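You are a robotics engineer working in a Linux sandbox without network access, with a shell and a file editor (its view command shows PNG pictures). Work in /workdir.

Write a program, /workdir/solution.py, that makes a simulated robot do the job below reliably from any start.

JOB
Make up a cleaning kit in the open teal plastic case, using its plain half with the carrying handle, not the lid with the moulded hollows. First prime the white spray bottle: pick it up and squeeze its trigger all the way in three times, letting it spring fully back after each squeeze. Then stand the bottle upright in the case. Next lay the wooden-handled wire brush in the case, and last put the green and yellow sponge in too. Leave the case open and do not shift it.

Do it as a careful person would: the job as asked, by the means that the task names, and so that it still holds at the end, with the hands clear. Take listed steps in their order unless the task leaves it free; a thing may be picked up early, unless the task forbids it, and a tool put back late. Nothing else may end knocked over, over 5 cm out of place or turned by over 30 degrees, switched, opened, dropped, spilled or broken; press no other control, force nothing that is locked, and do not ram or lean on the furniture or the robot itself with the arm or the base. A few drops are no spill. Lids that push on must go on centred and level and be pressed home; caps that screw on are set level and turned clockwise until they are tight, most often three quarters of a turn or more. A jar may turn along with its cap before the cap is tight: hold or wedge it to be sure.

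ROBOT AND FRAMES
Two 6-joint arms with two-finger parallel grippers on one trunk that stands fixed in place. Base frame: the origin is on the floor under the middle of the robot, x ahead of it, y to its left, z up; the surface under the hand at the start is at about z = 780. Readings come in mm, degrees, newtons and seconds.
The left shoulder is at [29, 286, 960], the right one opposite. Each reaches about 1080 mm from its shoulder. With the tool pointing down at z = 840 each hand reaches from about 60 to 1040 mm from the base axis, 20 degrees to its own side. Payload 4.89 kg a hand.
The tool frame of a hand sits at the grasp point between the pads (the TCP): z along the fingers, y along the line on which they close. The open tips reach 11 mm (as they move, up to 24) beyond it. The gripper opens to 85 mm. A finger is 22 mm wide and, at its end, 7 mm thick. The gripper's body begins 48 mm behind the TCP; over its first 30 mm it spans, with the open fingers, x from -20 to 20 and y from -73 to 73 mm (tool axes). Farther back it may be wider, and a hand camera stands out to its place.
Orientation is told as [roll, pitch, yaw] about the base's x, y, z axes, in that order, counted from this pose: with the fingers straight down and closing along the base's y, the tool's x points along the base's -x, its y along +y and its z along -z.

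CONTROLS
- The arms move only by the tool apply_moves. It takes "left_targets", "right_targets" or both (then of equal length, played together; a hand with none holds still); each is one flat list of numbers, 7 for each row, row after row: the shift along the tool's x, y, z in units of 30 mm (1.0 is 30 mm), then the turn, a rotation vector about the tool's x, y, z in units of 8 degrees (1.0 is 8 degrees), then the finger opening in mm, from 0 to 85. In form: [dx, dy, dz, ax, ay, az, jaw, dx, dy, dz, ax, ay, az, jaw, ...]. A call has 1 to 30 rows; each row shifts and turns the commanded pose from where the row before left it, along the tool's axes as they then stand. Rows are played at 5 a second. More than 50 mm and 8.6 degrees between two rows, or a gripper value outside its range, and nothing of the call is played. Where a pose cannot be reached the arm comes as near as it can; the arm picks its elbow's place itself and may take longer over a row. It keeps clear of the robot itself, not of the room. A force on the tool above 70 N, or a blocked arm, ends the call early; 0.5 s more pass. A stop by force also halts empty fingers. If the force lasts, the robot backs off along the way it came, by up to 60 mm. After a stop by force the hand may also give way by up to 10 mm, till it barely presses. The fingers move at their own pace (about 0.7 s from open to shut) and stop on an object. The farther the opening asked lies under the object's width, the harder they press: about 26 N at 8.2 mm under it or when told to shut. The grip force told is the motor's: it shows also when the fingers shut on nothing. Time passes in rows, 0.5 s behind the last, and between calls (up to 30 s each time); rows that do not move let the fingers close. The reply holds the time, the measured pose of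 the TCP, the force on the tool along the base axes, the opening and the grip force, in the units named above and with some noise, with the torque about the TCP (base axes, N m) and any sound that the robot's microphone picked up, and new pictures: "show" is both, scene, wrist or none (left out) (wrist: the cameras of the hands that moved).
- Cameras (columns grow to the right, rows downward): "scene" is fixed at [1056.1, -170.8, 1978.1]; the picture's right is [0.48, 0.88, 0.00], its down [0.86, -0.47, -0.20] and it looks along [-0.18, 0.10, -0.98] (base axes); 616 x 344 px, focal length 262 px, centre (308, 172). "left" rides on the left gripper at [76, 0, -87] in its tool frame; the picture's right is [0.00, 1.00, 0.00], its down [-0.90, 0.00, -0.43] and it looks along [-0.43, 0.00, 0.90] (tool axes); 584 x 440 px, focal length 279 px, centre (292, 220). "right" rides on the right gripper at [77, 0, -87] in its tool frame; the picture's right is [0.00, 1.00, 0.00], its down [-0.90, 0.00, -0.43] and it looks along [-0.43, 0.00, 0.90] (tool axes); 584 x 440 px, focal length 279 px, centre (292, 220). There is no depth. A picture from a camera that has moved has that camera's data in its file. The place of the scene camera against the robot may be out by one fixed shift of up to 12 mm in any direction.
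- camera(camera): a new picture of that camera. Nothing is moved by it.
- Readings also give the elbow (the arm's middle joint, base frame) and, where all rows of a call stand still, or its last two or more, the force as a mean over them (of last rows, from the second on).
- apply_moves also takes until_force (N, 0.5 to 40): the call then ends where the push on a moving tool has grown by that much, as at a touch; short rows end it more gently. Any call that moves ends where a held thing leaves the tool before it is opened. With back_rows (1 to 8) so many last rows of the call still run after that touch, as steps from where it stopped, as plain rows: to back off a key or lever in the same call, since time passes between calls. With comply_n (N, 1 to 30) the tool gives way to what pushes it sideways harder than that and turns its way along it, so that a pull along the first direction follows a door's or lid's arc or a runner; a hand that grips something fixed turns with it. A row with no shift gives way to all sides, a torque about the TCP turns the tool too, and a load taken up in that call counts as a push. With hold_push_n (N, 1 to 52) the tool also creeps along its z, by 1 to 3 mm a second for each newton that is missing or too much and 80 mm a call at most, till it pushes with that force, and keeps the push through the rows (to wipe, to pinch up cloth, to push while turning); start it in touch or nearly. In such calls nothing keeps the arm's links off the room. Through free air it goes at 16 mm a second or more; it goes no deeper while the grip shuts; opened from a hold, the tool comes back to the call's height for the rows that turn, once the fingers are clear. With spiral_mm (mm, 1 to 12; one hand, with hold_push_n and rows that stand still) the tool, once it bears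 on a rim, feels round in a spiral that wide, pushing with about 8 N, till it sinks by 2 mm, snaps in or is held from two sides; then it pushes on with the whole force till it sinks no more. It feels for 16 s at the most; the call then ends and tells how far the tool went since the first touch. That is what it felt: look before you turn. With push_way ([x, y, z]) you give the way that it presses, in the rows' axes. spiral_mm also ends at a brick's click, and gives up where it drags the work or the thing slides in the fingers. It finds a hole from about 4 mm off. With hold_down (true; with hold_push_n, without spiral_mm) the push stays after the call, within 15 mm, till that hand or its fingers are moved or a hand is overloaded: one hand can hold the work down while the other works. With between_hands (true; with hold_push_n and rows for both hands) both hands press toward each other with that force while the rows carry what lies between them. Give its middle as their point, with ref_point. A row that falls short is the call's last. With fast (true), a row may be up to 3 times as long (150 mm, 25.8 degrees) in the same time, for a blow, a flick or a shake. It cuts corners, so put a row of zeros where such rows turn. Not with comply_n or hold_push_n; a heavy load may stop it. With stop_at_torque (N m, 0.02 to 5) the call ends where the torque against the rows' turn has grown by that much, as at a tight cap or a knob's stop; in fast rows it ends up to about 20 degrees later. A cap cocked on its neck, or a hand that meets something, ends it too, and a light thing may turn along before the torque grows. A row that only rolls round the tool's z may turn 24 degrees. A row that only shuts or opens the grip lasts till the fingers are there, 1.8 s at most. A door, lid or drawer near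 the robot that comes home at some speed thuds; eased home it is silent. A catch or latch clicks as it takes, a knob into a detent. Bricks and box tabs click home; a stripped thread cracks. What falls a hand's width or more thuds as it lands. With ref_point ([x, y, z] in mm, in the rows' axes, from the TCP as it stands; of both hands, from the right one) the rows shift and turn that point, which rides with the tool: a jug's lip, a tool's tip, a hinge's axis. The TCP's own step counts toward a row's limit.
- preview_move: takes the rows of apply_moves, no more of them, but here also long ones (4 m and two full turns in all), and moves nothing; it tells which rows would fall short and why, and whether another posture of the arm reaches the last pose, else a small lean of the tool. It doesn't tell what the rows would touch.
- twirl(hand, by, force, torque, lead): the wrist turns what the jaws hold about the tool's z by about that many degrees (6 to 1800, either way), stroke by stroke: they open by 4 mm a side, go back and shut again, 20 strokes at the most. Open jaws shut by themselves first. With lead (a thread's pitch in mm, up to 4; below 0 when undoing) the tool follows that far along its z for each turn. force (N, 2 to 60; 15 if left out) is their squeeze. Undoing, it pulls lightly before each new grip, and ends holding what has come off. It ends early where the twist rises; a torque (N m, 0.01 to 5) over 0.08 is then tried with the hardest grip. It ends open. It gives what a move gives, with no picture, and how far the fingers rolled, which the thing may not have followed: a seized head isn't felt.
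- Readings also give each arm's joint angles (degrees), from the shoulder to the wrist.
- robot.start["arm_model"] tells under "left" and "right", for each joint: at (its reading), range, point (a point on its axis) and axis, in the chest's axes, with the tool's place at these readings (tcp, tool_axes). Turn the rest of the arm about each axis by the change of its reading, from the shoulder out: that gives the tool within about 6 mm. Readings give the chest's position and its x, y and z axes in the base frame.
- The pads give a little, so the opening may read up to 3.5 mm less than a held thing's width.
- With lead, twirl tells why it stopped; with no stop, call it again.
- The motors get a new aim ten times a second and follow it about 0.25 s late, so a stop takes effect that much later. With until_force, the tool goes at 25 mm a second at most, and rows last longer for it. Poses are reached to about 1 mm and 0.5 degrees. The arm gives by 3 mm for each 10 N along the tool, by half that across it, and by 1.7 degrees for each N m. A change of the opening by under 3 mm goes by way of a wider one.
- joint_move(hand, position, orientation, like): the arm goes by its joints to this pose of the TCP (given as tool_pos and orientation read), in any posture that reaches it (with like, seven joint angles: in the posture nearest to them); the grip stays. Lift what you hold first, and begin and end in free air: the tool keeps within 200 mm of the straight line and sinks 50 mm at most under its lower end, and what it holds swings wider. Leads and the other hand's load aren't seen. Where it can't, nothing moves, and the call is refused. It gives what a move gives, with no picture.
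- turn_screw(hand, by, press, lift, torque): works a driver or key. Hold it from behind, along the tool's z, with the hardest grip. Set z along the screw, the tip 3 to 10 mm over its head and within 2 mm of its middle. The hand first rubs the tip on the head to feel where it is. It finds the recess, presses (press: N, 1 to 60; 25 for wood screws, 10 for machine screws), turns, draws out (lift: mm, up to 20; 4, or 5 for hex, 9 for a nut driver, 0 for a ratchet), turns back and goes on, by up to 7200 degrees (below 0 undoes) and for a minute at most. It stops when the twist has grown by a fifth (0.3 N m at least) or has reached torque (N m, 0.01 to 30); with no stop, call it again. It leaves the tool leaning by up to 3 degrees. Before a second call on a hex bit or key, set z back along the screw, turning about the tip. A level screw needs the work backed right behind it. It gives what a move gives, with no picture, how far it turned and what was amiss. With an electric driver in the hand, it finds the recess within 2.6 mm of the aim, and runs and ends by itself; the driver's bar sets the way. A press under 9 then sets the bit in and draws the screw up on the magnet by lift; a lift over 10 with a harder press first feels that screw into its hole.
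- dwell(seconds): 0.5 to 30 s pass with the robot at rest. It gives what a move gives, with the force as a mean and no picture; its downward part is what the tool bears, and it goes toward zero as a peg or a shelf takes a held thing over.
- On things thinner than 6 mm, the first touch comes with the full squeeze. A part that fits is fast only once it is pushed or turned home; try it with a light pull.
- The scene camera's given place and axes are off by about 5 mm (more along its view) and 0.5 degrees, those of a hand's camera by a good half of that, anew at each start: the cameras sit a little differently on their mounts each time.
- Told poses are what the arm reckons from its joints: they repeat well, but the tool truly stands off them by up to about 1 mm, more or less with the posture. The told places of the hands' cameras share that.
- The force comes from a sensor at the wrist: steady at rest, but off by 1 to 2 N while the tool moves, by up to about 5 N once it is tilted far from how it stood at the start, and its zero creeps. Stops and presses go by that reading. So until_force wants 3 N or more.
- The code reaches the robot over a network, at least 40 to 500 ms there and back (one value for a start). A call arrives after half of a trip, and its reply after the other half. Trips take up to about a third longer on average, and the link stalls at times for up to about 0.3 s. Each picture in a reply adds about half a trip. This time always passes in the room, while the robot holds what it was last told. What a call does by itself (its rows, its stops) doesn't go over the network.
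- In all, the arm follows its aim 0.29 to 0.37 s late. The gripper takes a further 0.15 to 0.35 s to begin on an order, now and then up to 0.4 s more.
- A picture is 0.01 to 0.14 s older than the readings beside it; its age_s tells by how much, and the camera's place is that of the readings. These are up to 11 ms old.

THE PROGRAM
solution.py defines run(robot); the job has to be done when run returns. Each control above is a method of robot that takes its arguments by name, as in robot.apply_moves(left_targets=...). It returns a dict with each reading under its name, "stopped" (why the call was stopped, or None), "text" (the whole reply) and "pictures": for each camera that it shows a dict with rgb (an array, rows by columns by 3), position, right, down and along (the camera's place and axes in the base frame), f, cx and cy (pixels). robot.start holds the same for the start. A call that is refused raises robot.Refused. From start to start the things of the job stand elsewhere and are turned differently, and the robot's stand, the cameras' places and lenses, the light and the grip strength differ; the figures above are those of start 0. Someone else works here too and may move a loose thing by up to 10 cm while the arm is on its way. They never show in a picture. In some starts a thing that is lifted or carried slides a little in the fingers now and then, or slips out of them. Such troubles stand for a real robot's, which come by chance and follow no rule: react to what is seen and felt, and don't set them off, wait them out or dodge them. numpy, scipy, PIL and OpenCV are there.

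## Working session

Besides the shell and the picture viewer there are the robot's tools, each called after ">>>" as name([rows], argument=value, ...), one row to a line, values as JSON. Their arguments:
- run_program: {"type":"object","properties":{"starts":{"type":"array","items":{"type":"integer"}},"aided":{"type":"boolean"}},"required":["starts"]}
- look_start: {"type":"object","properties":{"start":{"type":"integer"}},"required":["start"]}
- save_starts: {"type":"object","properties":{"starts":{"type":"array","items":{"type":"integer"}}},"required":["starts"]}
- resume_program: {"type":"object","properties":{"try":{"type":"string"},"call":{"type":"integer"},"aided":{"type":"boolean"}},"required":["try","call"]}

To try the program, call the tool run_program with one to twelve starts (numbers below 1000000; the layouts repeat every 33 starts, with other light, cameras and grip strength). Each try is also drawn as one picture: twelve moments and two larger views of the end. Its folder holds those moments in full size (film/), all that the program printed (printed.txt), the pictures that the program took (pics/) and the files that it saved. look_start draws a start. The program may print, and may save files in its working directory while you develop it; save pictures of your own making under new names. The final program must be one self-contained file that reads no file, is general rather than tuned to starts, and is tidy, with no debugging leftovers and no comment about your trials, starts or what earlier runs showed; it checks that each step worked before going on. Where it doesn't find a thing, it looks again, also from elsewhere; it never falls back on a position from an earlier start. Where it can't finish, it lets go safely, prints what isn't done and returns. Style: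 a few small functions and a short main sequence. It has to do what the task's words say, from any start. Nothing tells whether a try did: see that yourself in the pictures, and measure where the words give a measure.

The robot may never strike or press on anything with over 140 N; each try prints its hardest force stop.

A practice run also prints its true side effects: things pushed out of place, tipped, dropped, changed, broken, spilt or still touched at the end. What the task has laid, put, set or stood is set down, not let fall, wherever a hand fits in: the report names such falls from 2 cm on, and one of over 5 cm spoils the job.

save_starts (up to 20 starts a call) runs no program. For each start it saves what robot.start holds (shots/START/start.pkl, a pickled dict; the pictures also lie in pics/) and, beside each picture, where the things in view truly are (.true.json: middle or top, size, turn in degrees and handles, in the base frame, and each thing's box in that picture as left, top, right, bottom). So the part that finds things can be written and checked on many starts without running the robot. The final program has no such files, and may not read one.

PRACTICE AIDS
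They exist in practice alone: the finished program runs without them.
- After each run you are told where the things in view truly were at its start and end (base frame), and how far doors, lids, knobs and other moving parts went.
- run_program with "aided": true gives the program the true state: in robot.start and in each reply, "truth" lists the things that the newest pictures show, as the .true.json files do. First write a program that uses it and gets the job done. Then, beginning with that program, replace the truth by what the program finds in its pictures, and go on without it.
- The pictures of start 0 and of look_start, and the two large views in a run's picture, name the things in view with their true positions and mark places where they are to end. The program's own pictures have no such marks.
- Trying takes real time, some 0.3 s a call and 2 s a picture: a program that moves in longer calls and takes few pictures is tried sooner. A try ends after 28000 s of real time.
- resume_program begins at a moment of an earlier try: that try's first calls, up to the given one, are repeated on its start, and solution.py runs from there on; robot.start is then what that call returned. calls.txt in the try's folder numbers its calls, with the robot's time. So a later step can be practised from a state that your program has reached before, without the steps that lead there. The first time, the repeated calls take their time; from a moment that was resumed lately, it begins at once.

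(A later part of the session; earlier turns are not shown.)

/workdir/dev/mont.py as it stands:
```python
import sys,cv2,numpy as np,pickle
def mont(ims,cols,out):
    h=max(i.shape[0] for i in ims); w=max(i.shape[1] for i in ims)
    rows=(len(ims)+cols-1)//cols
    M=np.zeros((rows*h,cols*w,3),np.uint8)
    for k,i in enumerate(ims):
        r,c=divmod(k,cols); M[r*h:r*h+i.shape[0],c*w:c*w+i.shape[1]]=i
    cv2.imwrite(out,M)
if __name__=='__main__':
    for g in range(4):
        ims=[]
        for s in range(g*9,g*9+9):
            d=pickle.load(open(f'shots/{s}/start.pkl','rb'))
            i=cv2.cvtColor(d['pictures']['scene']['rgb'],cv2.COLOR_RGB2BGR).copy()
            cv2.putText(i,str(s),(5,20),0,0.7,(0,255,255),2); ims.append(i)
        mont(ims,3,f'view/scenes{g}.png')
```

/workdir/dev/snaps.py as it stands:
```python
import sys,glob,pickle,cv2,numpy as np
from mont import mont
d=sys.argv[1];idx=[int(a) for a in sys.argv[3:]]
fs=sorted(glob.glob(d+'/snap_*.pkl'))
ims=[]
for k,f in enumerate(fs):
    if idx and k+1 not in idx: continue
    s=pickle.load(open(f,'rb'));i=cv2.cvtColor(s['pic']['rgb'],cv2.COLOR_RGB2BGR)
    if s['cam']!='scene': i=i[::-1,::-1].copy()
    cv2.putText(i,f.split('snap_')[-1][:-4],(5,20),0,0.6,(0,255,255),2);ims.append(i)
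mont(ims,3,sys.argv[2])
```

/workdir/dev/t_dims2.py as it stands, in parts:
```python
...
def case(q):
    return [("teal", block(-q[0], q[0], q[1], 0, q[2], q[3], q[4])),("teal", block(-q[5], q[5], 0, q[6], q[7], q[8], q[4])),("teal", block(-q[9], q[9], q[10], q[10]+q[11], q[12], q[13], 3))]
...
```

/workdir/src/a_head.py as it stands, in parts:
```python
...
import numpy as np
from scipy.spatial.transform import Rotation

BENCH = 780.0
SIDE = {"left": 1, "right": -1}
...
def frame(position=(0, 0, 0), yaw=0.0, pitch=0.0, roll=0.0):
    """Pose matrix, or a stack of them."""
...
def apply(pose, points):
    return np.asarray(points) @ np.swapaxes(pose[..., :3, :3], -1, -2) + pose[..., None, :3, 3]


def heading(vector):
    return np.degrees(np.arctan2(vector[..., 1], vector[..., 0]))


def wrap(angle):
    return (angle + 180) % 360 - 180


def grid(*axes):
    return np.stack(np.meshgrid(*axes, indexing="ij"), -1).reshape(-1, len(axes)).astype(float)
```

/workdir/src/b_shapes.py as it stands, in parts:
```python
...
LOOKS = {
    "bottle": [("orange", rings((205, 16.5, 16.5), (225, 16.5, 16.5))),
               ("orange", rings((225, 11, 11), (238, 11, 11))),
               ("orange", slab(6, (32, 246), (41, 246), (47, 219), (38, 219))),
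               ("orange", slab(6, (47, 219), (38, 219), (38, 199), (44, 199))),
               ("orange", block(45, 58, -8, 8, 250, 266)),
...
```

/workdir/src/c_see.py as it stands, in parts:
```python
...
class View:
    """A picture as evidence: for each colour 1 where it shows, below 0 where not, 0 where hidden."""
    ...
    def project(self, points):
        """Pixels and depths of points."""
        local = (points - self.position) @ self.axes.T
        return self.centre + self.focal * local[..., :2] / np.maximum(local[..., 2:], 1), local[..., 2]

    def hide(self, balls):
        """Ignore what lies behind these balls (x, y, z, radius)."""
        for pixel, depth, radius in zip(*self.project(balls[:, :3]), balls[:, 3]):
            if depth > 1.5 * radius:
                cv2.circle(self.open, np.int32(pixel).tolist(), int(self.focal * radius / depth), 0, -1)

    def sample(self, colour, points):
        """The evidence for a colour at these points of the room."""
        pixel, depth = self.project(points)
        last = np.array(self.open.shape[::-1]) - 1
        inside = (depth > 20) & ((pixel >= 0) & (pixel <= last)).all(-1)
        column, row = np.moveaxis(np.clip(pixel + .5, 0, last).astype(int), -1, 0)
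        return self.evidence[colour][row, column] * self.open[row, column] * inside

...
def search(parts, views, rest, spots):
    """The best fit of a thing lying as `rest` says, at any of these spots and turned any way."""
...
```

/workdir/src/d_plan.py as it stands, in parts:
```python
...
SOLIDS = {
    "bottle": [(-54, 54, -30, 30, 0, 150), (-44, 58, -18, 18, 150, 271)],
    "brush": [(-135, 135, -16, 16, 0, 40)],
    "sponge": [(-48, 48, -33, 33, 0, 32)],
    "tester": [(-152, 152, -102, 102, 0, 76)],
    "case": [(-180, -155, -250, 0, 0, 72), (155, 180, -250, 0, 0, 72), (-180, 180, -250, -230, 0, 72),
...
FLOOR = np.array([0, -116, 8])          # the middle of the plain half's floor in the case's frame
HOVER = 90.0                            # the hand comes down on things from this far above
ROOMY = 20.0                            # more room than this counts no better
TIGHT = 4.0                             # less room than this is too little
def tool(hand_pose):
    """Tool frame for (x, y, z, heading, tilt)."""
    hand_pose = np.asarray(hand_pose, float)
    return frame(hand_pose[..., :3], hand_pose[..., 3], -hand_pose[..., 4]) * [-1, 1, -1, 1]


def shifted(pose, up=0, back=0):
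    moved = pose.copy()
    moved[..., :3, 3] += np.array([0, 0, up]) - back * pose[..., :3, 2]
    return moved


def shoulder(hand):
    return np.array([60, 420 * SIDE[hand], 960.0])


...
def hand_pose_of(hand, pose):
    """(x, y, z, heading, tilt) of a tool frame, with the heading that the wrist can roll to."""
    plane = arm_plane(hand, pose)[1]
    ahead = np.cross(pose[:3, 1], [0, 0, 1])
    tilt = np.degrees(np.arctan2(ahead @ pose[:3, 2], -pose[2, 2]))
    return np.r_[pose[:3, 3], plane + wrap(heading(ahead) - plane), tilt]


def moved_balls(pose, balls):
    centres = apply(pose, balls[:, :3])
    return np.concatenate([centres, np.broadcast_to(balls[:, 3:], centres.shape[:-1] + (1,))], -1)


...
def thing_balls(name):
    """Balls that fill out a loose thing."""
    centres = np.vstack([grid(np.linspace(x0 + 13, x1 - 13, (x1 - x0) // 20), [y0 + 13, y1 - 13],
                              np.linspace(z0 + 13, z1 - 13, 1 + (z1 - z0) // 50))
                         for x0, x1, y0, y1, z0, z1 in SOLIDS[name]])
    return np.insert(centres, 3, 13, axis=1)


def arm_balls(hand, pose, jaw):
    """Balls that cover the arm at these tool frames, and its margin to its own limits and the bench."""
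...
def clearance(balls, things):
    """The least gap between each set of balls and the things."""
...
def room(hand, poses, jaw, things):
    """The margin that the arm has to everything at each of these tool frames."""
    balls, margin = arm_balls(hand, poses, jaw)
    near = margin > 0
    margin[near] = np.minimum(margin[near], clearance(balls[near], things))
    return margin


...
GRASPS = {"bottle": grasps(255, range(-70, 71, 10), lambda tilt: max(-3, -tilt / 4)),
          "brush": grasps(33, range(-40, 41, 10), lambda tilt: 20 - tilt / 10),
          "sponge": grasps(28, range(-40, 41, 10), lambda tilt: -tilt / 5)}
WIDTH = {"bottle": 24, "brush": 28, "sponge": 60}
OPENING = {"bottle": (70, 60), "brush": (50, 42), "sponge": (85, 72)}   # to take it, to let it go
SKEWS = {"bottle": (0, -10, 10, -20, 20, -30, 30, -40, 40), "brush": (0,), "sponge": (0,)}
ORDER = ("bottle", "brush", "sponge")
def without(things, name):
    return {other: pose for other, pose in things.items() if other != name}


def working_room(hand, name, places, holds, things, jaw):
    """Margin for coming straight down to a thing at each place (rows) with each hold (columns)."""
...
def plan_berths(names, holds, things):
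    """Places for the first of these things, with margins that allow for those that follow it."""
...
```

```bash
cd /workdir; cat >> src/c_see.py <<'E'
def camera_error(picture, pose):
    """How far a hand camera sits from its told place (tool axes), read off the open fingertips."""
    edges = np.array([((-6.4, 42, 10.45), (6.4, 42, 10.45), (0, -.7, 0)),       # from, to, way to the bright side
                      ((9.4, 43, 10.45), (9.4, 47, 10.45), (0, 0, 1)),
                      ((-9.4, 42, 7.45), (-9.4, 42, -20), (0, -.7, 0)),
                      ((9.4, 50, 8.45), (9.4, 50, 2.45), (0, .7, .3))])
    edges = np.vstack([edges, edges * [1, -1, 1]])
    errors = grid(*[np.arange(-8, 8.1, .5)] * 3)
    light = np.log(cv2.GaussianBlur(picture["rgb"].max(2).astype(np.float32), (0, 0), .8) + 20)
    view, sides = View(picture), []
    for side in (1, -1):
        points = (np.linspace(edges[:, 0], edges[:, 1], 8) + side * edges[:, 2]).reshape(-1, 3)
        pixels = view.project(apply(pose, errors[:, None] + points))[0]
        sides.append(map_coordinates(light, np.moveaxis(pixels, -1, 0)[::-1], order=1))
    return errors[np.clip(sides[0] - sides[1], -.2, .9).mean(1).argmax()]


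E
sed -i 's/^from scipy.spatial.transform import Rotation/from scipy.ndimage import map_coordinates\nfrom scipy.spatial.transform import Rotation/' src/a_head.py
cat > src/e_cell.py <<'E'
# ---------------------------------------------------------------- the robot

class Trouble(Exception):
    """A step did not work out; the message says what was noticed."""


def route(waypoints, pace=1.0):
    """Tool frames, one for each row, along straight legs that start and end gently."""
    poses = [waypoints[0]]
    for start, end in zip(waypoints, waypoints[1:]):
        size = max(np.linalg.norm((end - start)[:3]) / 42, np.linalg.norm((end - start)[3:]) / 7)
        share = np.linspace(0, 1, 1 + int(np.ceil(1.5 * size / pace)))[1:, None]
        poses += list(start + share ** 2 * (3 - 2 * share) * (end - start))
    return tool(poses)


def detours(hand, start, goal):
    """Lists of waypoints from one hand pose to another: straight, over the top, or drawn in."""
    yield [start, goal]
    for height in max(start[2], goal[2], BENCH + 100) + np.array([0, 25, 50, 90, 150, 230, 320]):
        ends = [np.r_[pose[:2], height, pose[3:]] for pose in (start, goal)]
        yield [start, *ends, goal]
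        for x, y in ((650, 0), (550, 300), (700, 300), (650, 550)):
            middle = np.array([x, SIDE[hand] * y, height, (start[3] + goal[3]) / 2, 0])
            for before, after in product(([], ends[:1]), ([], ends[1:])):
                yield [start, *before, middle, *after, goal]


class Cell:
    """The robot and what it knows of its surroundings."""

    def __init__(self, robot):
        self.robot, self.readings = robot, dict(robot.start)
        pictures = robot.start["pictures"]
        self.wood = {camera: View(picture).wood for camera, picture in pictures.items()}
        self.camera_error = {hand: camera_error(pictures[hand], self.pose(hand)) for hand in SIDE}
        self.aim = {hand: self.pose(hand) for hand in SIDE}
        self.jaw = {hand: 85.0 for hand in SIDE}
        self.things = {}        # name: pose, of what stands on the bench or in the case
        self.loads = {}         # hand: (name, hold), of what is held
        self.overview = []      # the views of the last survey
        self.squeezes = 0

    def pose(self, hand):
        return frame(self.readings[f"{hand}_tool_pos"], *self.readings[f"{hand}_orientation"][::-1]) * [-1, 1, -1, 1]

    def width(self, hand):
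        return self.readings[f"{hand}_grip_width"]

    def load_pose(self, hand):
        return self.pose(hand) @ np.linalg.inv(self.loads[hand][1])

    def arm(self, hand):
        return arm_balls(hand, self.pose(hand), self.width(hand))[0]

    def look(self, camera):
        """A new view, in which the robot's own arms count as unseen."""
        picture = dict(self.robot.camera(camera=camera)["pictures"][camera])
        if camera in SIDE:
            picture["position"] = picture["position"] - self.pose(camera)[:3, :3] @ self.camera_error[camera]
        view = View(picture, self.wood[camera])
        self.wood[camera] = view.wood
        for hand in SIDE:
            view.hide(self.arm(hand))
        return view

    def play(self, hand, poses, jaws, **options):
        """Send the hand through these tool frames. Tells whether it was stopped on the way."""
        steps = np.linalg.inv([self.aim[hand], *poses[:-1]]) @ poses
        turns = Rotation.from_matrix(steps[:, :3, :3]).as_rotvec(degrees=True)
        rows = np.c_[steps[:, :3, 3] / 30, turns / 8, np.broadcast_to(jaws, len(steps))]
        self.jaw[hand] = rows[-1, -1]
        for first in range(0, len(rows), 30):
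            part = rows[first:first + 30]
            self.readings.update(self.robot.apply_moves(**{f"{hand}_targets": part.ravel().tolist()}, **options))
            self.aim[hand] = poses[first + len(part) - 1]
            missed = np.abs(self.pose(hand) - self.aim[hand])
            stopped = bool(self.readings["stopped"]) or missed[:3, 3].max() > 6 or missed[:3, :3].max() > .06
            if stopped:
                self.aim[hand] = self.pose(hand)
            self.check_loads()
            if stopped:
                return True
        return False

    def check_loads(self):
        for hand, (name, _) in list(self.loads.items()):
            if self.jaw[hand] < WIDTH[name] and self.width(hand) < self.jaw[hand] + 2:
                self.things[name] = self.load_pose(hand)
                del self.loads[hand]
                raise Trouble(f"the {name} is no longer between the fingers")

    def grip(self, hand, jaw):
        self.play(hand, self.aim[hand][None], jaw)

    def follow(self, hand, waypoints, jaw=None):
        poses = route(waypoints, .7 if hand in self.loads else 1)
        if self.play(hand, poses, self.jaw[hand] if jaw is None else jaw):
            raise Trouble(f"the {hand} arm did not get where it was sent ({self.readings['stopped']})")

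    def go(self, hand, goal):
        """Move straight to a tool frame."""
        self.follow(hand, [hand_pose_of(hand, pose) for pose in (self.aim[hand], goal)])

    def feel(self, hand, goal):
        """Move straight and slowly towards a tool frame. Tells whether something was touched."""
        poses = route([hand_pose_of(hand, pose) for pose in (self.aim[hand], goal)], .25)
        return self.play(hand, poses, self.jaw[hand], until_force=4)

    def way_room(self, hand, poses, jaw):
        """The least margin of the arm and its load along a way."""
        other = "left" if hand == "right" else "right"
        things = dict(self.things)
        if other in self.loads:
            things[self.loads[other][0]] = self.load_pose(other)
        balls, margin = arm_balls(hand, poses, jaw)
        if hand in self.loads:
            name, hold = self.loads[hand]
            load = moved_balls(poses @ np.linalg.inv(hold), thing_balls(name))
            margin = np.minimum(margin, (load[..., 2] - load[..., 3]).min(-1) - BENCH)
            balls = np.concatenate([balls, load], 1)
        balls, mate = balls.reshape(-1, 4), self.arm(other)
        apart = cdist(balls[:, :3], mate[:, :3]) - balls[:, 3:] - mate[:, 3]
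        return min(margin.min(), clearance(balls, things), apart.min())

    def travel(self, hand, goal, jaw=None):
        """Move to a tool frame by a short way that keeps clear of everything."""
        start, end = hand_pose_of(hand, self.aim[hand]), hand_pose_of(hand, goal)
        widest = max(self.width(hand), jaw or 0)
        enough = min(self.way_room(hand, tool([start, end]), widest), 18) - 1
        best, most = None, -np.inf
        for way in sorted(detours(hand, start, end), key=lambda way: np.linalg.norm(np.diff(way, axis=0), axis=1).sum()):
            margin = self.way_room(hand, route(way, .6), widest)
            if margin > most:
                best, most = way, margin
            if most >= enough:
                break
        if most < min(enough, 0):
            raise Trouble(f"no clear way for the {hand} arm")
        self.follow(hand, best, jaw)

    def park(self, hand):
        self.travel(hand, tool((430, 480 * SIDE[hand], 1200, 0, 0)), 85)


E
sed -i 's/^from scipy.spatial.transform import Rotation/from scipy.spatial.distance import cdist\nfrom scipy.spatial.transform import Rotation/' src/a_head.py
cat > src/f_steps.py <<'E'
# ---------------------------------------------------------------- finding things

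LOOKOUTS = [((560, 220, 1300, -5, 12), (620, -260, 1300, 5, 12)),
            ((690, 170, 1270, -25, 25), (700, -380, 1270, 25, 20)),
            ((450, 330, 1270, 15, 5), (520, -150, 1300, 30, 5))]
SURE = .25              # the share of a shape that has to agree with the pictures


def find(name, views):
    """Look for a thing all over the bench."""
    spacing = 10 if name in ORDER else 25
    spots = grid(np.arange(300, 1350, spacing), np.arange(-800, 700, spacing), [BENCH])
    pose, evidence, area = search(LOOKS[name], views, np.eye(4), spots)
    if area < 150 or evidence < SURE * area:
        return None
    return refine(LOOKS[name], pose, views, steps=(2, 1))[0]


def survey(cell, names):
    """Find these things, looking from other places for any that do not show."""
    missing, cell.overview = list(names), []
    for lookouts in LOOKOUTS:
        for hand, lookout in zip(SIDE, lookouts):
            cell.travel(hand, tool(lookout), 85)
        cell.overview += [cell.look(camera) for camera in ("left", "right", "scene")]
        for name in missing[:]:
            pose = find(name, cell.overview)
            if pose is not None:
                cell.things[name] = pose
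                missing.remove(name)
        if not missing:
            return
    raise Trouble(f"cannot see the {' or the '.join(missing)}")


def measure(cell, name, views):
    """Correct a thing's pose from close by."""
    pose, evidence, area = refine(LOOKS[name], cell.things[name], views)
    if area < 500 or evidence < SURE * area:
        raise Trouble(f"the {name} is not where it was expected")
    cell.things[name] = pose


def measure_hold(cell, hand, views):
    """Correct for how a thing has slid or swung between the pads."""
    name = cell.loads[hand][0]
    between_pads = np.eye(6)[[0, 2, 4]]
    pose, evidence, area = refine(LOOKS[name], cell.load_pose(hand), views, between_pads, (4, 2, 1, .5))
    if area < 500 or evidence < SURE * area:
        raise Trouble(f"the {name} does not sit in the hand as expected")
    cell.loads[hand] = name, np.linalg.inv(pose) @ cell.pose(hand)


def free_places(cell, name, spots, yaws):
    """Those of these places for a thing where the bench is bare."""
    places = frame(np.insert(spots, 2, BENCH, axis=1)[:, None], yaws).reshape(-1, 4, 4)
    x0, x1, y0, y1 = SOLIDS[name][0][:4]
    ground = apply(places, grid(np.linspace(x0 - 25, x1 + 25, 11), np.linspace(y0 - 25, y1 + 25, 5), [0]))
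    bare = (np.max([view.sample("wood", ground) for view in cell.overview], 0) > 0).mean(-1) > .85
    return places[bare & (clearance(moved_balls(places, thing_balls(name)), without(cell.things, name)) >= ROOMY)]


# ---------------------------------------------------------------- handling things

def pick_up(cell, hand, name, hold, skew=0):
    """Take a thing after a last look at it. Closing the fingers turns a skewed one square."""
    others = "left" if hand == "right" else "right"
    cell.park(others)
    cell.travel(hand, shifted(cell.things[name] @ frame(yaw=skew) @ hold, HOVER), OPENING[name][0])
    expected = cell.things[name]
    measure(cell, name, [cell.look(hand)])
    if np.abs(apply(cell.things[name] - expected, thing_balls(name)[:, :3])).max() > 25:
        raise Trouble(f"the {name} has been moved")
    grasp = cell.things[name] @ frame(yaw=skew) @ hold
    cell.go(hand, shifted(grasp, HOVER))
    if cell.feel(hand, grasp):
        raise Trouble(f"the fingers met something on the way down to the {name}")
    cell.grip(hand, WIDTH[name] - 14)
    if abs(cell.width(hand) - WIDTH[name]) > 8:
        raise Trouble(f"the fingers did not close properly on the {name}")
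    cell.loads[hand] = name, hold
    del cell.things[name]
    cell.go(hand, shifted(grasp, 35))


def set_down(cell, hand, place):
    """Lower the load until it rests at this place, let go, and see that it stays."""
    name, hold = cell.loads[hand]
    goal = place @ hold
    touched = cell.feel(hand, shifted(goal, -15))
    if not touched or cell.pose(hand)[2, 3] > goal[2, 3] + 12:
        raise Trouble(f"the {name} did not come to rest at the expected height")
    del cell.loads[hand]
    cell.things[name] = place
    cell.grip(hand, OPENING[name][1])
    cell.go(hand, shifted(goal, HOVER))
    measure(cell, name, [cell.look(hand)])


def bring_round(cell, name, holds, fitness):
    """Stand a thing at a free place where the right hand can take it with one of these holds."""
    things, jaw, skews = cell.things, OPENING[name][0], np.array(SKEWS[name])
    places = free_places(cell, name, grid(range(520, 801, 40), range(-240, 201, 40)), np.arange(0, 360, 20))
    if not len(places):
        raise Trouble(f"no free place to set the {name} down on")
    onward = np.minimum(working_room("right", name, places, holds, things, jaw) - 8, fitness).max(1) + 8
    plans = []
    for hand in SIDE:
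        taking = working_room(hand, name, things[name] @ frame(yaw=skews), GRASPS[name], things, jaw)
        taking -= np.abs(skews)[:, None] / 4
        margin = np.minimum(working_room(hand, name, places, GRASPS[name], things, jaw), onward[:, None])
        effort = np.linalg.norm((places - things[name])[:, :3], axis=1) @ [.5, 0, 0, .003]
        merit = margin + np.minimum(taking.max(0), 14) - effort[:, None] + GRASPS[name][:, 2, 2] * -1
        merit[np.minimum(margin, taking.max(0)) < TIGHT] -= 100 - 5 * np.minimum(margin, taking.max(0))[np.minimum(margin, taking.max(0)) < TIGHT]
        place, hold = np.unravel_index(merit.argmax(), merit.shape)
        plans.append((merit.max(), hand, GRASPS[name][hold], skews[taking[:, hold].argmax()], places[place]))
    merit, hand, hold, skew, place = max(plans, key=lambda plan: plan[0])
    if merit < -130:
        raise Trouble(f"neither hand can get at the {name}")
    pick_up(cell, hand, name, hold, skew)
    cell.travel(hand, shifted(place @ hold, 35))
    set_down(cell, hand, place)


def fetch(cell, name):
    """Get a thing into the right hand, held in a way that suits the case."""
    holds = GRASPS[name][GRASPS[name][:, 0, 2] > -.01] if name == "bottle" else GRASPS[name]
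    fitness = plan_berths(ORDER[ORDER.index(name):], holds, cell.things)[1].max(0)
    for last_chance in (False, True):
        taking = working_room("right", name, cell.things[name][None], holds, cell.things, OPENING[name][0])[0]
        merit = np.minimum(fitness, taking) + (fitness + taking) / 20
        if last_chance or merit.max() > fitness.max() - 3:
            break
        bring_round(cell, name, holds, fitness)
    if merit.max() < 0:
        raise Trouble(f"no room to put the {name} into the case")
    pick_up(cell, "right", name, holds[merit.argmax()])


def pinch_frame(ahead, back=0):
    """The left hand's frame in the bottle's, with the collar and the trigger between its pads."""
    return shifted(tool((ahead, 0, 202, -90, 85)), back=back)


def priming_place(cell):
    """A place just above the bench where both hands get at the bottle and the nozzle points away."""
    hold = cell.loads["right"][1]
    places = free_places(cell, "bottle", grid(range(540, 781, 30), range(-180, 121, 30)), np.arange(-20, 61, 10))
    places = np.concatenate([shifted(places, up) for up in (40, 110, 180)])
    if not len(places):
        raise Trouble("no free place to prime the bottle at")
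    margins = [room("left", places @ pinch_frame(16, back), 85, cell.things) for back in (0, 60, 120)]
    margin = np.min([room("right", places @ hold, WIDTH["bottle"], cell.things), *margins], 0)
    off_centre = np.linalg.norm(places[:, :3, 3] - [650, -60, BENCH], axis=1) + 3 * np.abs(heading(places[:, :3, 0]) - 20)
    return places[(margin - places[:, 2, 3] / 10 - off_centre / 50).argmax()]


def squeeze(cell):
    """Pinch the trigger home against the collar, keeping the rear pad still, and let it spring back."""
    bottle = cell.load_pose("right")
    stroke = np.array([bottle @ pinch_frame(ahead, back) for ahead, back in ((15, 7), (13, 8), (11, 9), (9.5, 10))])
    cell.play("left", stroke[[0, 0, 1, 1, 2, 2, 3, 3, 3, 3]], [63, 63, 59, 59, 55, 55, 50, 50, 35, 35])
    cell.grip("left", 35)
    width = cell.width("left")
    cell.squeezes += 44 < width < 56
    cell.play("left", stroke[[3, 2, 2, 1, 1, 0, 0, 0]], [55, 55, 59, 59, 63, 63, 76, 76])
    if not 44 < width < 56 or cell.width("left") < 73:
        raise Trouble("the trigger did not go all the way in and out")


def prime(cell):
    cell.travel("right", priming_place(cell) @ cell.loads["right"][1])
    cell.travel("left", cell.load_pose("right") @ pinch_frame(16, 120), 85)
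    while cell.squeezes < 3:
        measure_hold(cell, "right", [cell.look("left")])
        if cell.feel("left", cell.load_pose("right") @ pinch_frame(16, 6)):
            raise Trouble("the left hand met something on its way to the trigger")
        squeeze(cell)
        cell.grip("left", 85)
        cell.go("left", shifted(cell.aim["left"], back=114))
    measure_hold(cell, "right", [cell.look("left")])
    cell.park("left")


def stow(cell, name):
    """Set the thing in the right hand down in the case, leaving room for those that follow."""
    hold = cell.loads["right"][1]
    places, margin = plan_berths(ORDER[ORDER.index(name):], hold[None], cell.things)
    if margin.max(initial=-1) < 0:
        raise Trouble(f"no room in the case for the {name} as it is held")
    place = places[margin.argmax()]
    cell.travel("right", shifted(place @ hold, HOVER))
    set_down(cell, "right", place)


def inspect_case(cell):
    """Look down into the case with the empty right hand."""
    middle = apply(cell.things["case"], [FLOOR])[0]
    bearing = heading(middle - shoulder("right"))
    away = frame(yaw=bearing)[:2, 0]
    poses = tool([(*(middle[:2] - gap * away), 1170, bearing, gap / 10) for gap in range(80, 481, 40)])
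    cell.travel("right", poses[np.argmax(room("right", poses, 85, cell.things) >= ROOMY)], 85)
    measure(cell, "case", [cell.look("right")])


def run(robot):
    cell = Cell(robot)
    survey(cell, LOOKS)
    inspect_case(cell)
    for name in ORDER:
        for _ in range(4):
            try:
                fetch(cell, name)
                if name == "bottle":
                    prime(cell)
                stow(cell, name)
                break
            except Trouble as trouble:
                print(trouble)
                if cell.loads or "between" in str(trouble):
                    [cell.look(c) for c in ("left", "right", "scene")]
                    return
                survey(cell, [name])
    inspect_case(cell)
    cell.park("right")
E
cat > dev/wrap.py <<'E'


# ======== dev only
import pickle, time, sys
sys.path.insert(0, '/workdir/dev')
_log = open('log.txt', 'w')
def LOG(*a): print(*a, file=_log, flush=True)
def _unit(az): return np.array([np.cos(np.radians(az)), np.sin(np.radians(az)), 0])
def _tposes(things):
    T={t['name']:t for t in things or []};o={}
    if 'spray bottle' in T:
        t=T['spray bottle'];a=t['yaw']+180;o['bottle']=frame(np.array(t['centre'])-2*_unit(a)-[0,0,135],a),t.get('tilt')
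    if 'wire brush' in T:
        t=T['wire brush'];o['brush']=frame(np.array(t['centre'])-[0,0,20],t['yaw']),t.get('tilt')
    if 'sponge' in T:
        t=T['sponge'];c=np.array(t['corners']);e=c[0]-c[1]+c[3]-c[2];f=c[1]-c[2]+c[0]-c[3]
        if np.hypot(*f[:2])>np.hypot(*e[:2]):e=f
        o['sponge']=frame(np.array(t['centre'])-[0,0,16],heading(e)),t.get('tilt')
    if 'tool case' in T:
        t=T['tool case'];o['case']=frame(np.array(t['centre'])+151*_unit(t['yaw']+90)-[0,0,36],t['yaw']),t.get('tilt')
    return o
_S = {'n': 0, 'truth': {}, 'calls': 0}
def _err(name, P):
    if name not in _S['truth']: return ''
    T, tilt = _S['truth'][name];c = frame([0,0,{'bottle':135,'brush':20,'sponge':16}.get(name,0)])
    E = np.linalg.inv(T @ c) @ P @ c; y = heading(E[:3, 0])
    if name == 'sponge': y = wrap(2*y)/2
    return f'ERR {E[:3,3].round(1)} yaw {y:.1f} pitch {-np.degrees(np.arcsin(P[2,0])):.1f} truetilt {tilt}'
class _Robot:
    def __init__(s, r): s.r, s.start, s.Refused = r, r.start, r.Refused
    def camera(s, camera):
        r = s.r.camera(camera=camera); _S['calls'] += 1; _S['truth'] = {**_S['truth'], **_tposes(r.get('truth'))}; _S['raw'] = r.get('truth')
        _S['pic'] = r['pictures'][camera]
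        return r
    def apply_moves(s, **k):
        r = s.r.apply_moves(**k); _S['calls'] += 1; _S['truth'] = {}; h = 'left' if 'left_targets' in k else 'right'
        P = frame(r[h+'_tool_pos'], *r[h+'_orientation'][::-1]) * [-1, 1, -1, 1]
        snd = [l for l in r['text'].split('\n') if 'heard' in l]
        LOG(f"   #{_S['calls']} t{r['time']} {h[0]} n{len(k[h+'_targets'])//7}{'g' if 'until_force' in k else ''} {hand_pose_of(h,P).round(0).astype(int).tolist()} F{r[h+'_contact_force']} w{r['left_grip_width']}/{r['right_grip_width']} g{r[h+'_grasp_force']}", r['stopped'] or '', *snd)
        return r
    def __getattr__(s, n): return getattr(s.r, n)
_look = Cell.look
def _look2(self, camera):
    v = _look(self, camera); _S['n'] += 1
    pickle.dump({'pic': {**_S['pic'], 'position': v.position}, 'truth': _S['raw'], 'cam': camera, 'open': v.open, 'wood': v.wood, 'things': dict(self.things), 'loads': {h: (l[0], self.load_pose(h)) for h, l in self.loads.items()}, 'tools': {h: self.pose(h) for h in SIDE}}, open(f"snap_{_S['n']:03d}_{camera}.pkl", 'wb'))
    LOG(f"   #{_S['calls']} snap {_S['n']} {camera}")
    return v
Cell.look = _look2
_refine = refine
def refine(parts, pose, views, *a, **k):
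    r = _refine(parts, pose, views, *a, **k)
    if k.get('steps') != (12, 6, 3):
        name = [n for n in LOOKS if LOOKS[n] is parts]; name = name[0] if name else '?'
        D = np.linalg.inv(pose) @ r[0]
        LOG(f'  fit {name} q{r[1]/max(r[2],1):.2f} a{r[2]:.0f} at {r[0][:3,3].round(0)} {heading(r[0][:3,0]):.0f} moved {D[:3,3].round(1)} {heading(D[:3,0]):.1f}', _err(name, r[0]))
    return r
def _trace(f):
    def g(*a, **k):
        t = time.process_time()
        LOG(f.__name__, *[x for x in a if isinstance(x, (str, int, np.integer))])
        try: r = f(*a, **k)
        except Trouble as e: LOG('TROUBLE in', f.__name__, e); raise
        if f.__name__ == 'plan_berths': LOG(f'  margin {r[1].max(initial=-99):.1f} cpu {time.process_time()-t:.1f}')
        return r
    return g
for _n in 'survey pick_up set_down bring_round fetch squeeze prime stow inspect_case plan_berths recover'.split():
    if _n in globals(): globals()[_n] = _trace(globals()[_n])
_run = run
def run(robot):
    _run(_Robot(robot))
E
cat > build.sh <<'E'
#!/bin/sh
cd /workdir; cat src/a_head.py src/b_shapes.py src/c_see.py src/d_plan.py src/e_cell.py src/f_steps.py > solution.py
[ "$1" = dev ] && cat dev/wrap.py >> solution.py
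python3 -c "import solution" && wc -l solution.py
E
chmod +x build.sh; ./build.sh dev; python3 - <<'E'
import pickle,solution as S,time
st=pickle.load(open('shots/0/start.pkl','rb'))
class R: start=st
t=time.time();c=S.Cell(R);print(c.camera_error,c.wood,time.time()-t, c.aim)
E
cat runs/004_start0/calls.txt | head -5
```

```text
867 solution.py
{'left': array([-0.5,  0.5, -0.5]), 'right': array([ 4. , -0.5,  0. ])} {'scene': array([1.24386996e-01, 2.03475744e-01, 1.61087509e+02], dtype=float32), 'right': array([1.2604736e-01, 2.5979668e-01, 1.8361496e+02], dtype=float32), 'left': array([1.05010845e-01, 2.42004290e-01, 1.81150452e+02], dtype=float32)} 1.481452465057373 {'left': array([[-1.0000e+00,  0.0000e+00, -0.0000e+00,  5.3320e+02],
       [-0.0000e+00,  1.0000e+00, -0.0000e+00,  1.7210e+02],
       [-0.0000e+00,  0.0000e+00, -1.0000e+00,  1.0924e+03],
       [-0.0000e+00,  0.0000e+00, -0.0000e+00,  1.0000e+00]]), 'right': array([[-1.0000e+00,  0.0000e+00, -0.0000e+00,  6.5840e+02],
       [-0.0000e+00,  1.0000e+00, -0.0000e+00, -3.7580e+02],
       [-0.0000e+00,  0.0000e+00, -1.0000e+00,  1.0747e+03],
       [-0.0000e+00,  0.0000e+00, -0.0000e+00,  1.0000e+00]])}
1 1.9 s apply_moves
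2 3.9 s apply_moves
3 5.8 s apply_moves
4 5.8 s camera
5 7.0 s apply_moves
```

>>> run_program(starts=[0], aided=true)

```text
start 0: the program ran to its end; ended at 115 s after 45 calls; force stops 0; side effects: spray is still touched; picture: runs/006_start0/film.png
truly, at the start (base frame, mm): spray bottle middle [738.0, -5.0, 915.0], turned -156.0 degrees; teal tool case top [969.0, -408.0, 788.0], turned -19.0 degrees; wire brush middle [705.0, 332.0, 800.0], turned 27.0 degrees; sponge middle [728.0, 134.0, 796.0]; tool case middle [959.0, -441.0, 816.0], turned -16.0 degrees; steel surface plate middle [417.0, 35.0, 786.0], turned -45.0 degrees; tester test key middle [849.0, 286.0, 852.0], slid to -0.0 (shut 0.0, open 2.0)
truly, at the end (base frame, mm): spray bottle middle [1059.0, -384.0, 949.0], turned 164.0 degrees; wire brush middle [705.0, 332.0, 800.0], turned 27.0 degrees; sponge middle [728.0, 134.0, 796.0]; tool case middle [959.0, -441.0, 816.0], turned -16.0 degrees; tool case lid middle [1035.0, -182.0, 816.0], turned to 175.0 degrees (shut 0.0, open 175.0); inner tool case latch middle [1199.0, -76.0, 894.0], turned to 17.0 degrees (shut 0.0, open 100.0); carton bottom flap middle [1423.0, -347.0, 989.0], turned to 0.1 degrees (shut -100.0, open 30.0); outer tool case latch middle [953.0, -4.0, 894.0], turned to 17.0 degrees (shut 0.0, open 100.0)
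truly, parts that move: tester test key slides from 0 (shut) to 2 (open) mm: -0 at the start, -0 to -0 on the way, -0 at the end; spray bottle trigger turns from 0 (shut) to 20 (open) degrees: -0 at the start, -0 to 20 on the way, -0 at the end; outer tool case latch turns from 0 (shut) to 100 (open) degrees: 17 at the start, 17 to 17 on the way, 17 at the end; tester run key slides from 0 (shut) to 2 (open) mm: -0 at the start, -0 to -0 on the way, -0 at the end; tool case lid turns from 0 (shut) to 175 (open) degrees: 175 at the start, 175 to 175 on the way, 175 at the end; inner tool case latch turns from 0 (shut) to 100 (open) degrees: 17 at the start, 17 to 17 on the way, 17 at the end; carton bottom flap turns from -100 (shut) to 30 (open) degrees: 0.1 at the start, 0.1 to 0.1 on the way, 0.1 at the end
the bottle did not come to rest at the expected height
```

```bash
cd /workdir; cat runs/006_start0/log.txt; cd dev; python3 snaps.py ../runs/006_start0 ../view/a.png 4 5 6 9 10 11 12
```

```text
survey
   #1 t4.3 l n9 [560, 220, 1300, -5, 12] F[0.3, -0.2, 0.1] w85.2/85.2 g0.0 
   #2 t7.2 r n11 [620, -260, 1300, 5, 12] F[0.5, 0.2, -0.4] w85.2/85.2 g0.1 
   #3 snap 1 left
   #4 snap 2 right
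   #5 snap 3 scene
  fit bottle q0.58 a11412 at [738.  -6. 780.] 23 moved [0. 0. 0.] -0.4 ERR [ 2.  -0.7 -0. ] yaw -0.6 pitch -0.0 truetilt 0
  fit brush q0.74 a4000 at [702. 331. 780.] 27 moved [0. 0. 0.] -0.4 ERR [-2.8  0.2  0. ] yaw -0.0 pitch -0.0 truetilt 0
  fit sponge q0.91 a3330 at [729. 135. 780.] 36 moved [1. 1. 0.] 2.5 ERR [1.5 0.1 0. ] yaw 1.1 pitch -0.0 truetilt None
  fit case q0.89 a56212 at [1000. -298.  780.] -17 moved [ 0.1 -0.   0. ] -0.2 ERR [-0.3 -2.7  0. ] yaw -0.5 pitch -0.0 truetilt 0
  fit tester q0.35 a17373 at [926. 296. 780.] 45 moved [-0.  0.  0.] 0.0 
inspect_case
   #6 t14.2 r n12 [847, -412, 1170, 1, 12] F[-0.2, 0.5, -0.3] w85.2/85.2 g0.0 
   #7 snap 4 right
  fit case q0.97 a68295 at [1000. -299.  780.] -16 moved [0.9 0.  0. ] 0.4 ERR [ 0.6 -2.7  0. ] yaw -0.1 pitch -0.0 truetilt 0
fetch bottle
plan_berths
  margin 11.0 cpu 4.7
pick_up right bottle
   #8 t22.3 l n12 [430, 480, 1200, 0, 0] F[0.1, -0.6, 0.0] w85.2/85.2 g0.1 
   #9 t26.7 r n17 [736, -7, 1125, 23, 40] F[-0.8, 1.0, -1.1] w85.2/70.4 g0.1 
   #10 snap 5 right
  fit bottle q0.86 a10406 at [732.  -7. 780.] 23 moved [-6.  1.  0.] 0.0 ERR [-4.   0.3 -0. ] yaw -0.6 pitch -0.0 truetilt 0
   #11 t28.1 r n2 [730, -8, 1125, 23, 40] F[-0.5, 1.6, -1.1] w85.2/70.4 g0.2 
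   #12 t32.9 r n14g [730, -8, 1035, 23, 40] F[-1.3, 1.2, -1.0] w85.2/70.1 g0.0 
   #13 t34.8 r n1 [730, -9, 1035, 23, 40] F[-0.9, 1.2, -1.3] w85.2/23.9 g26.3 
   #14 t36.2 r n3 [730, -8, 1070, 23, 40] F[-1.2, 1.3, -10.3] w85.2/23.9 g25.8 
prime
   #15 t38.2 r n6 [657, -61, 1074, 30, 40] F[-1.1, 1.5, -9.5] w85.2/23.9 g26.0 
   #16 t44.7 l n29 [615, 52, 1031, -60, 85] F[0.7, 0.0, 1.2] w85.2/23.9 g0.0 
   #17 snap 6 left
  fit bottle q0.79 a30535 at [664. -58. 823.] 30 moved [4.6 0.  3.8] -0.0 ERR [-1.3  0.4  4.2] yaw -0.2 pitch -0.5 truetilt 0
   #18 t50.9 l n18g [673, -45, 1026, -60, 85] F[0.4, 0.2, 1.4] w85.2/23.9 g0.0 
squeeze
   #19 t53.6 l n10 [666, -45, 1025, -60, 85] F[2.2, 0.8, 1.2] w51.1/23.9 g25.1  heard: click
   #20 t54.5 l n1 [666, -45, 1026, -60, 85] F[3.7, 1.2, 1.0] w51.1/23.9 g25.1 
   #21 t57.8 l n8 [672, -46, 1026, -60, 85] F[1.0, -0.1, 1.0] w76.0/23.9 g0.0 
   #22 t58.9 l n1 [671, -45, 1026, -60, 85] F[0.7, -0.1, 1.0] w85.2/23.9 g0.1 
   #23 t60.7 l n6 [615, 54, 1036, -60, 85] F[0.6, 0.0, 0.9] w85.2/23.9 g0.0 
   #24 snap 7 left
  fit bottle q0.81 a29374 at [669. -55. 822.] 30 moved [ 6.  -0.  -1.1] -0.0 ERR [-1.2  0.2  3.3] yaw -0.1 pitch -2.0 truetilt 2
   #25 t66.9 l n18g [674, -46, 1026, -60, 85] F[0.7, -0.4, 1.1] w85.2/23.9 g0.1 
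squeeze
   #26 t69.7 l n10 [667, -46, 1025, -60, 85] F[2.9, 2.3, 0.9] w51.1/23.9 g25.1  heard: click
   #27 t70.5 l n1 [667, -46, 1025, -60, 85] F[2.7, 2.2, 1.2] w51.1/23.9 g25.5 
   #28 t73.4 l n8 [673, -46, 1026, -60, 85] F[0.2, 0.1, 1.1] w76.9/23.9 g0.1 
   #29 t74.5 l n1 [673, -46, 1026, -60, 85] F[0.2, -0.2, 1.0] w85.2/23.9 g0.2 
   #30 t76.3 l n6 [615, 52, 1036, -60, 85] F[0.7, -0.3, 0.2] w85.2/23.9 g0.2 
   #31 snap 8 left
  fit bottle q0.80 a29714 at [673. -52. 822.] 30 moved [ 4.5  0.  -0.5] -0.0 ERR [-1.1 -0.4  3. ] yaw -0.1 pitch -3.1 truetilt 3
   #32 t82.5 l n18g [674, -45, 1026, -60, 85] F[0.6, -0.2, 0.8] w85.2/23.9 g0.0 
squeeze
   #33 t85.4 l n10 [667, -45, 1026, -60, 85] F[3.0, 1.6, 0.8] w51.1/23.9 g25.2  heard: click
   #34 t86.3 l n1 [667, -45, 1026, -60, 85] F[2.5, 1.9, 1.0] w51.1/23.9 g25.3 
   #35 t89.3 l n8 [673, -45, 1026, -60, 85] F[-0.1, -0.2, 1.4] w76.3/23.9 g0.0 
   #36 t90.6 l n1 [673, -45, 1026, -60, 85] F[0.3, -0.4, 1.4] w85.2/23.9 g0.0 
   #37 t92.5 l n6 [616, 53, 1036, -60, 85] F[0.6, 0.3, 1.3] w85.2/23.9 g0.0 
   #38 snap 9 left
  fit bottle q0.81 a29485 at [675. -52. 823.] 30 moved [ 2.  -0.   0.5] -0.0 ERR [-0.9 -0.3  3.5] yaw -0.1 pitch -3.5 truetilt 3
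   #39 t98.2 l n24 [430, 479, 1200, 0, 0] F[0.8, -0.7, 0.1] w85.2/23.9 g0.0 
stow bottle
plan_berths
  margin 8.4 cpu 3.4
   #40 t108.3 r n30 [985, -365, 1130, -13, 31] F[-0.2, -0.3, -7.7] w85.2/23.9 g26.1 
   #41 t110.6 r n4 [1027, -375, 1130, -16, 36] F[0.2, 0.8, -9.0] w85.2/23.9 g25.6 
set_down right
   #42 t114.5 r n16g [1027, -374, 1071, -16, 37] F[0.2, 1.1, -6.6] w85.2/23.9 g25.7 stopped in row 11 (right hand): the force on the tool changed by as much as was asked; the commanded pose now lies on the row's line, as far along as the tool got
TROUBLE in set_down the bottle did not come to rest at the expected height
TROUBLE in stow the bottle did not come to rest at the expected height
   #43 snap 10 left
   #44 snap 11 right
   #45 snap 12 scene
```

View /workdir/view/a.png

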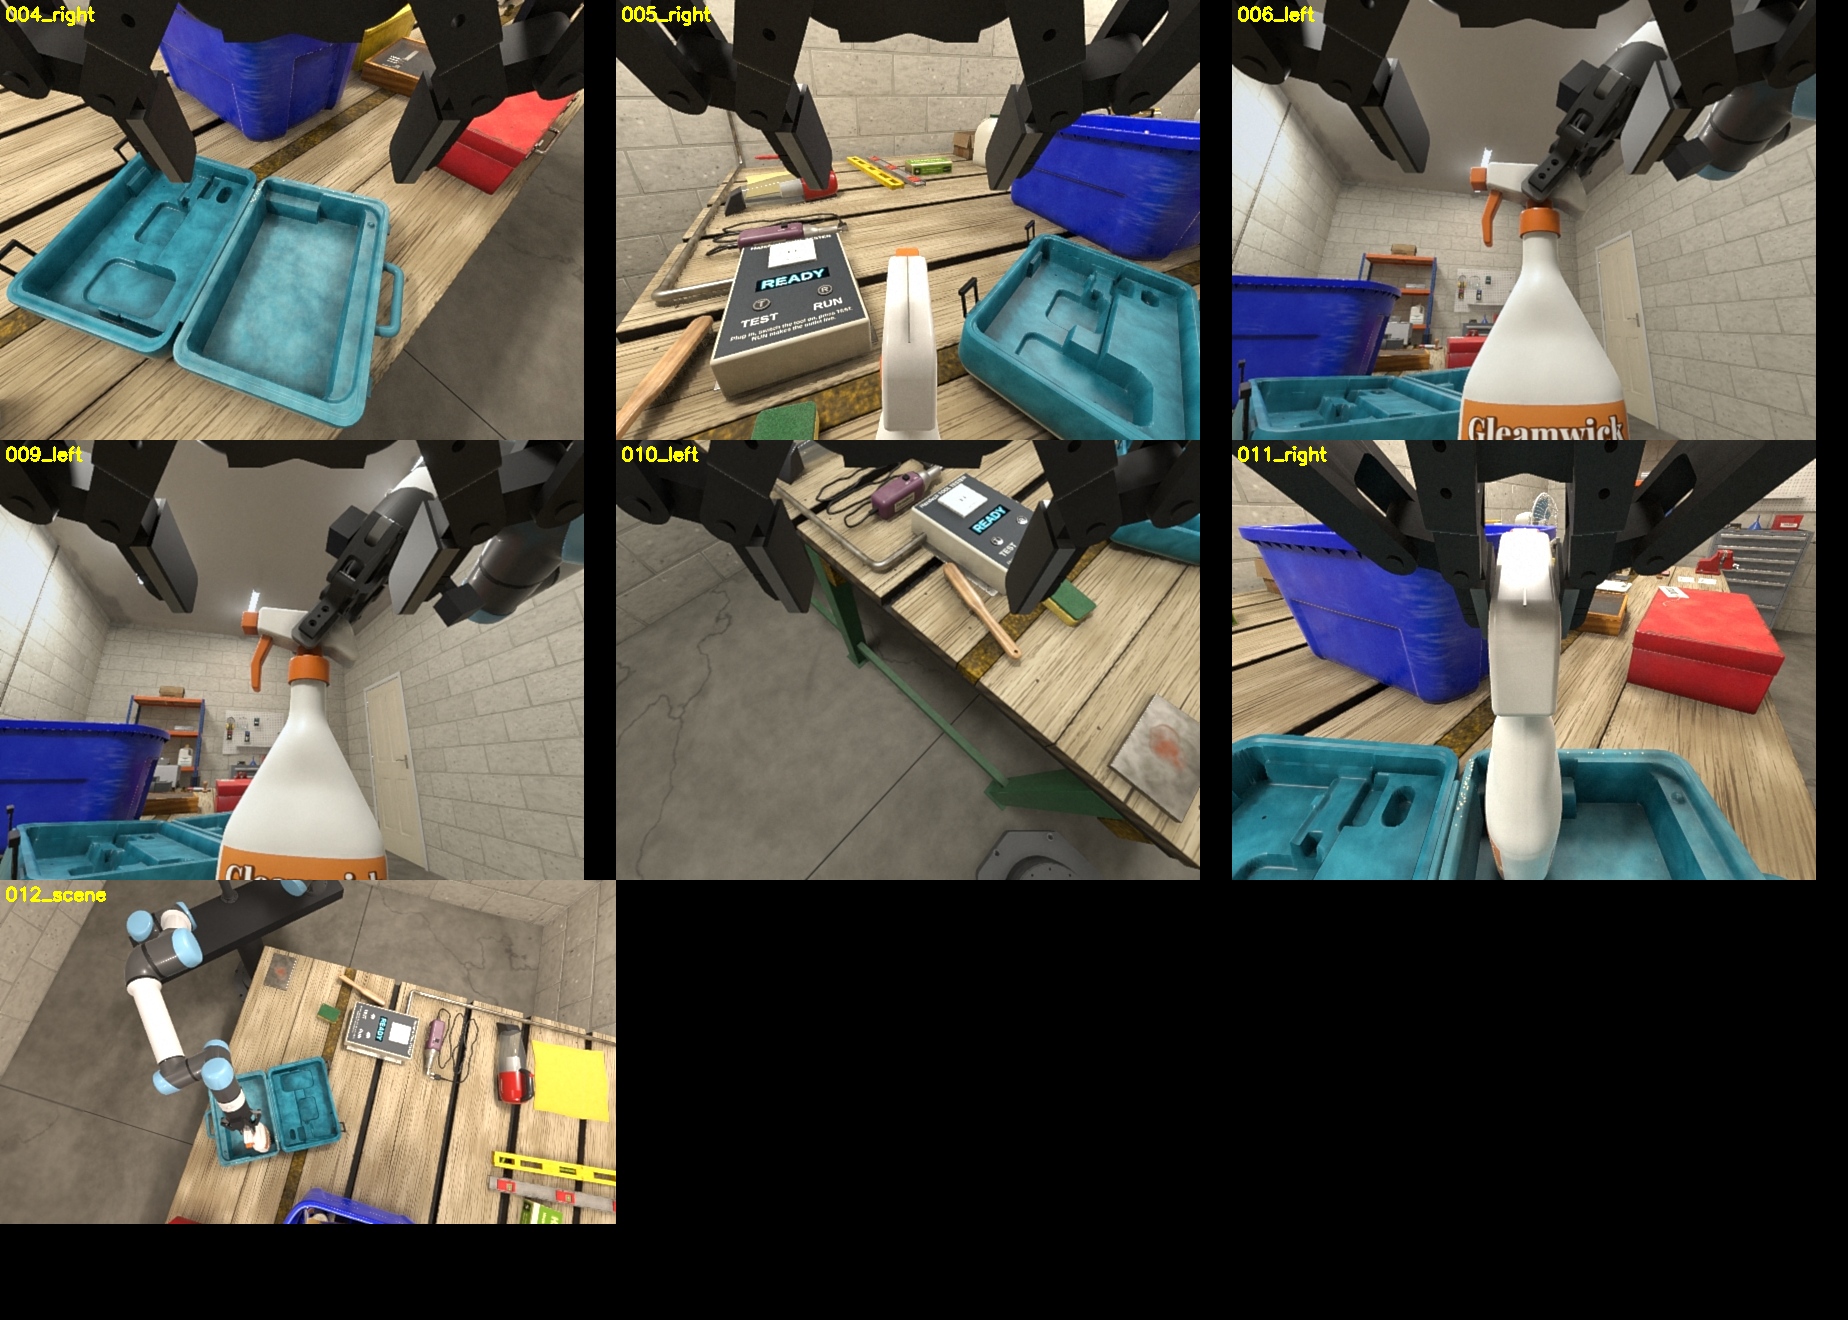

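```bash
cd /workdir; python3 - <<'E'
p='src/e_cell.py';s=open(p).read()
s=s.replace("middle = np.array([x, SIDE[hand] * y, height, (start[3] + goal[3]) / 2, 0])","middle = np.r_[x, SIDE[hand] * y, height, (start[3:] + goal[3:]) / 2]")
open(p,'w').write(s)
E
./build.sh dev
```

```text
867 solution.py
```

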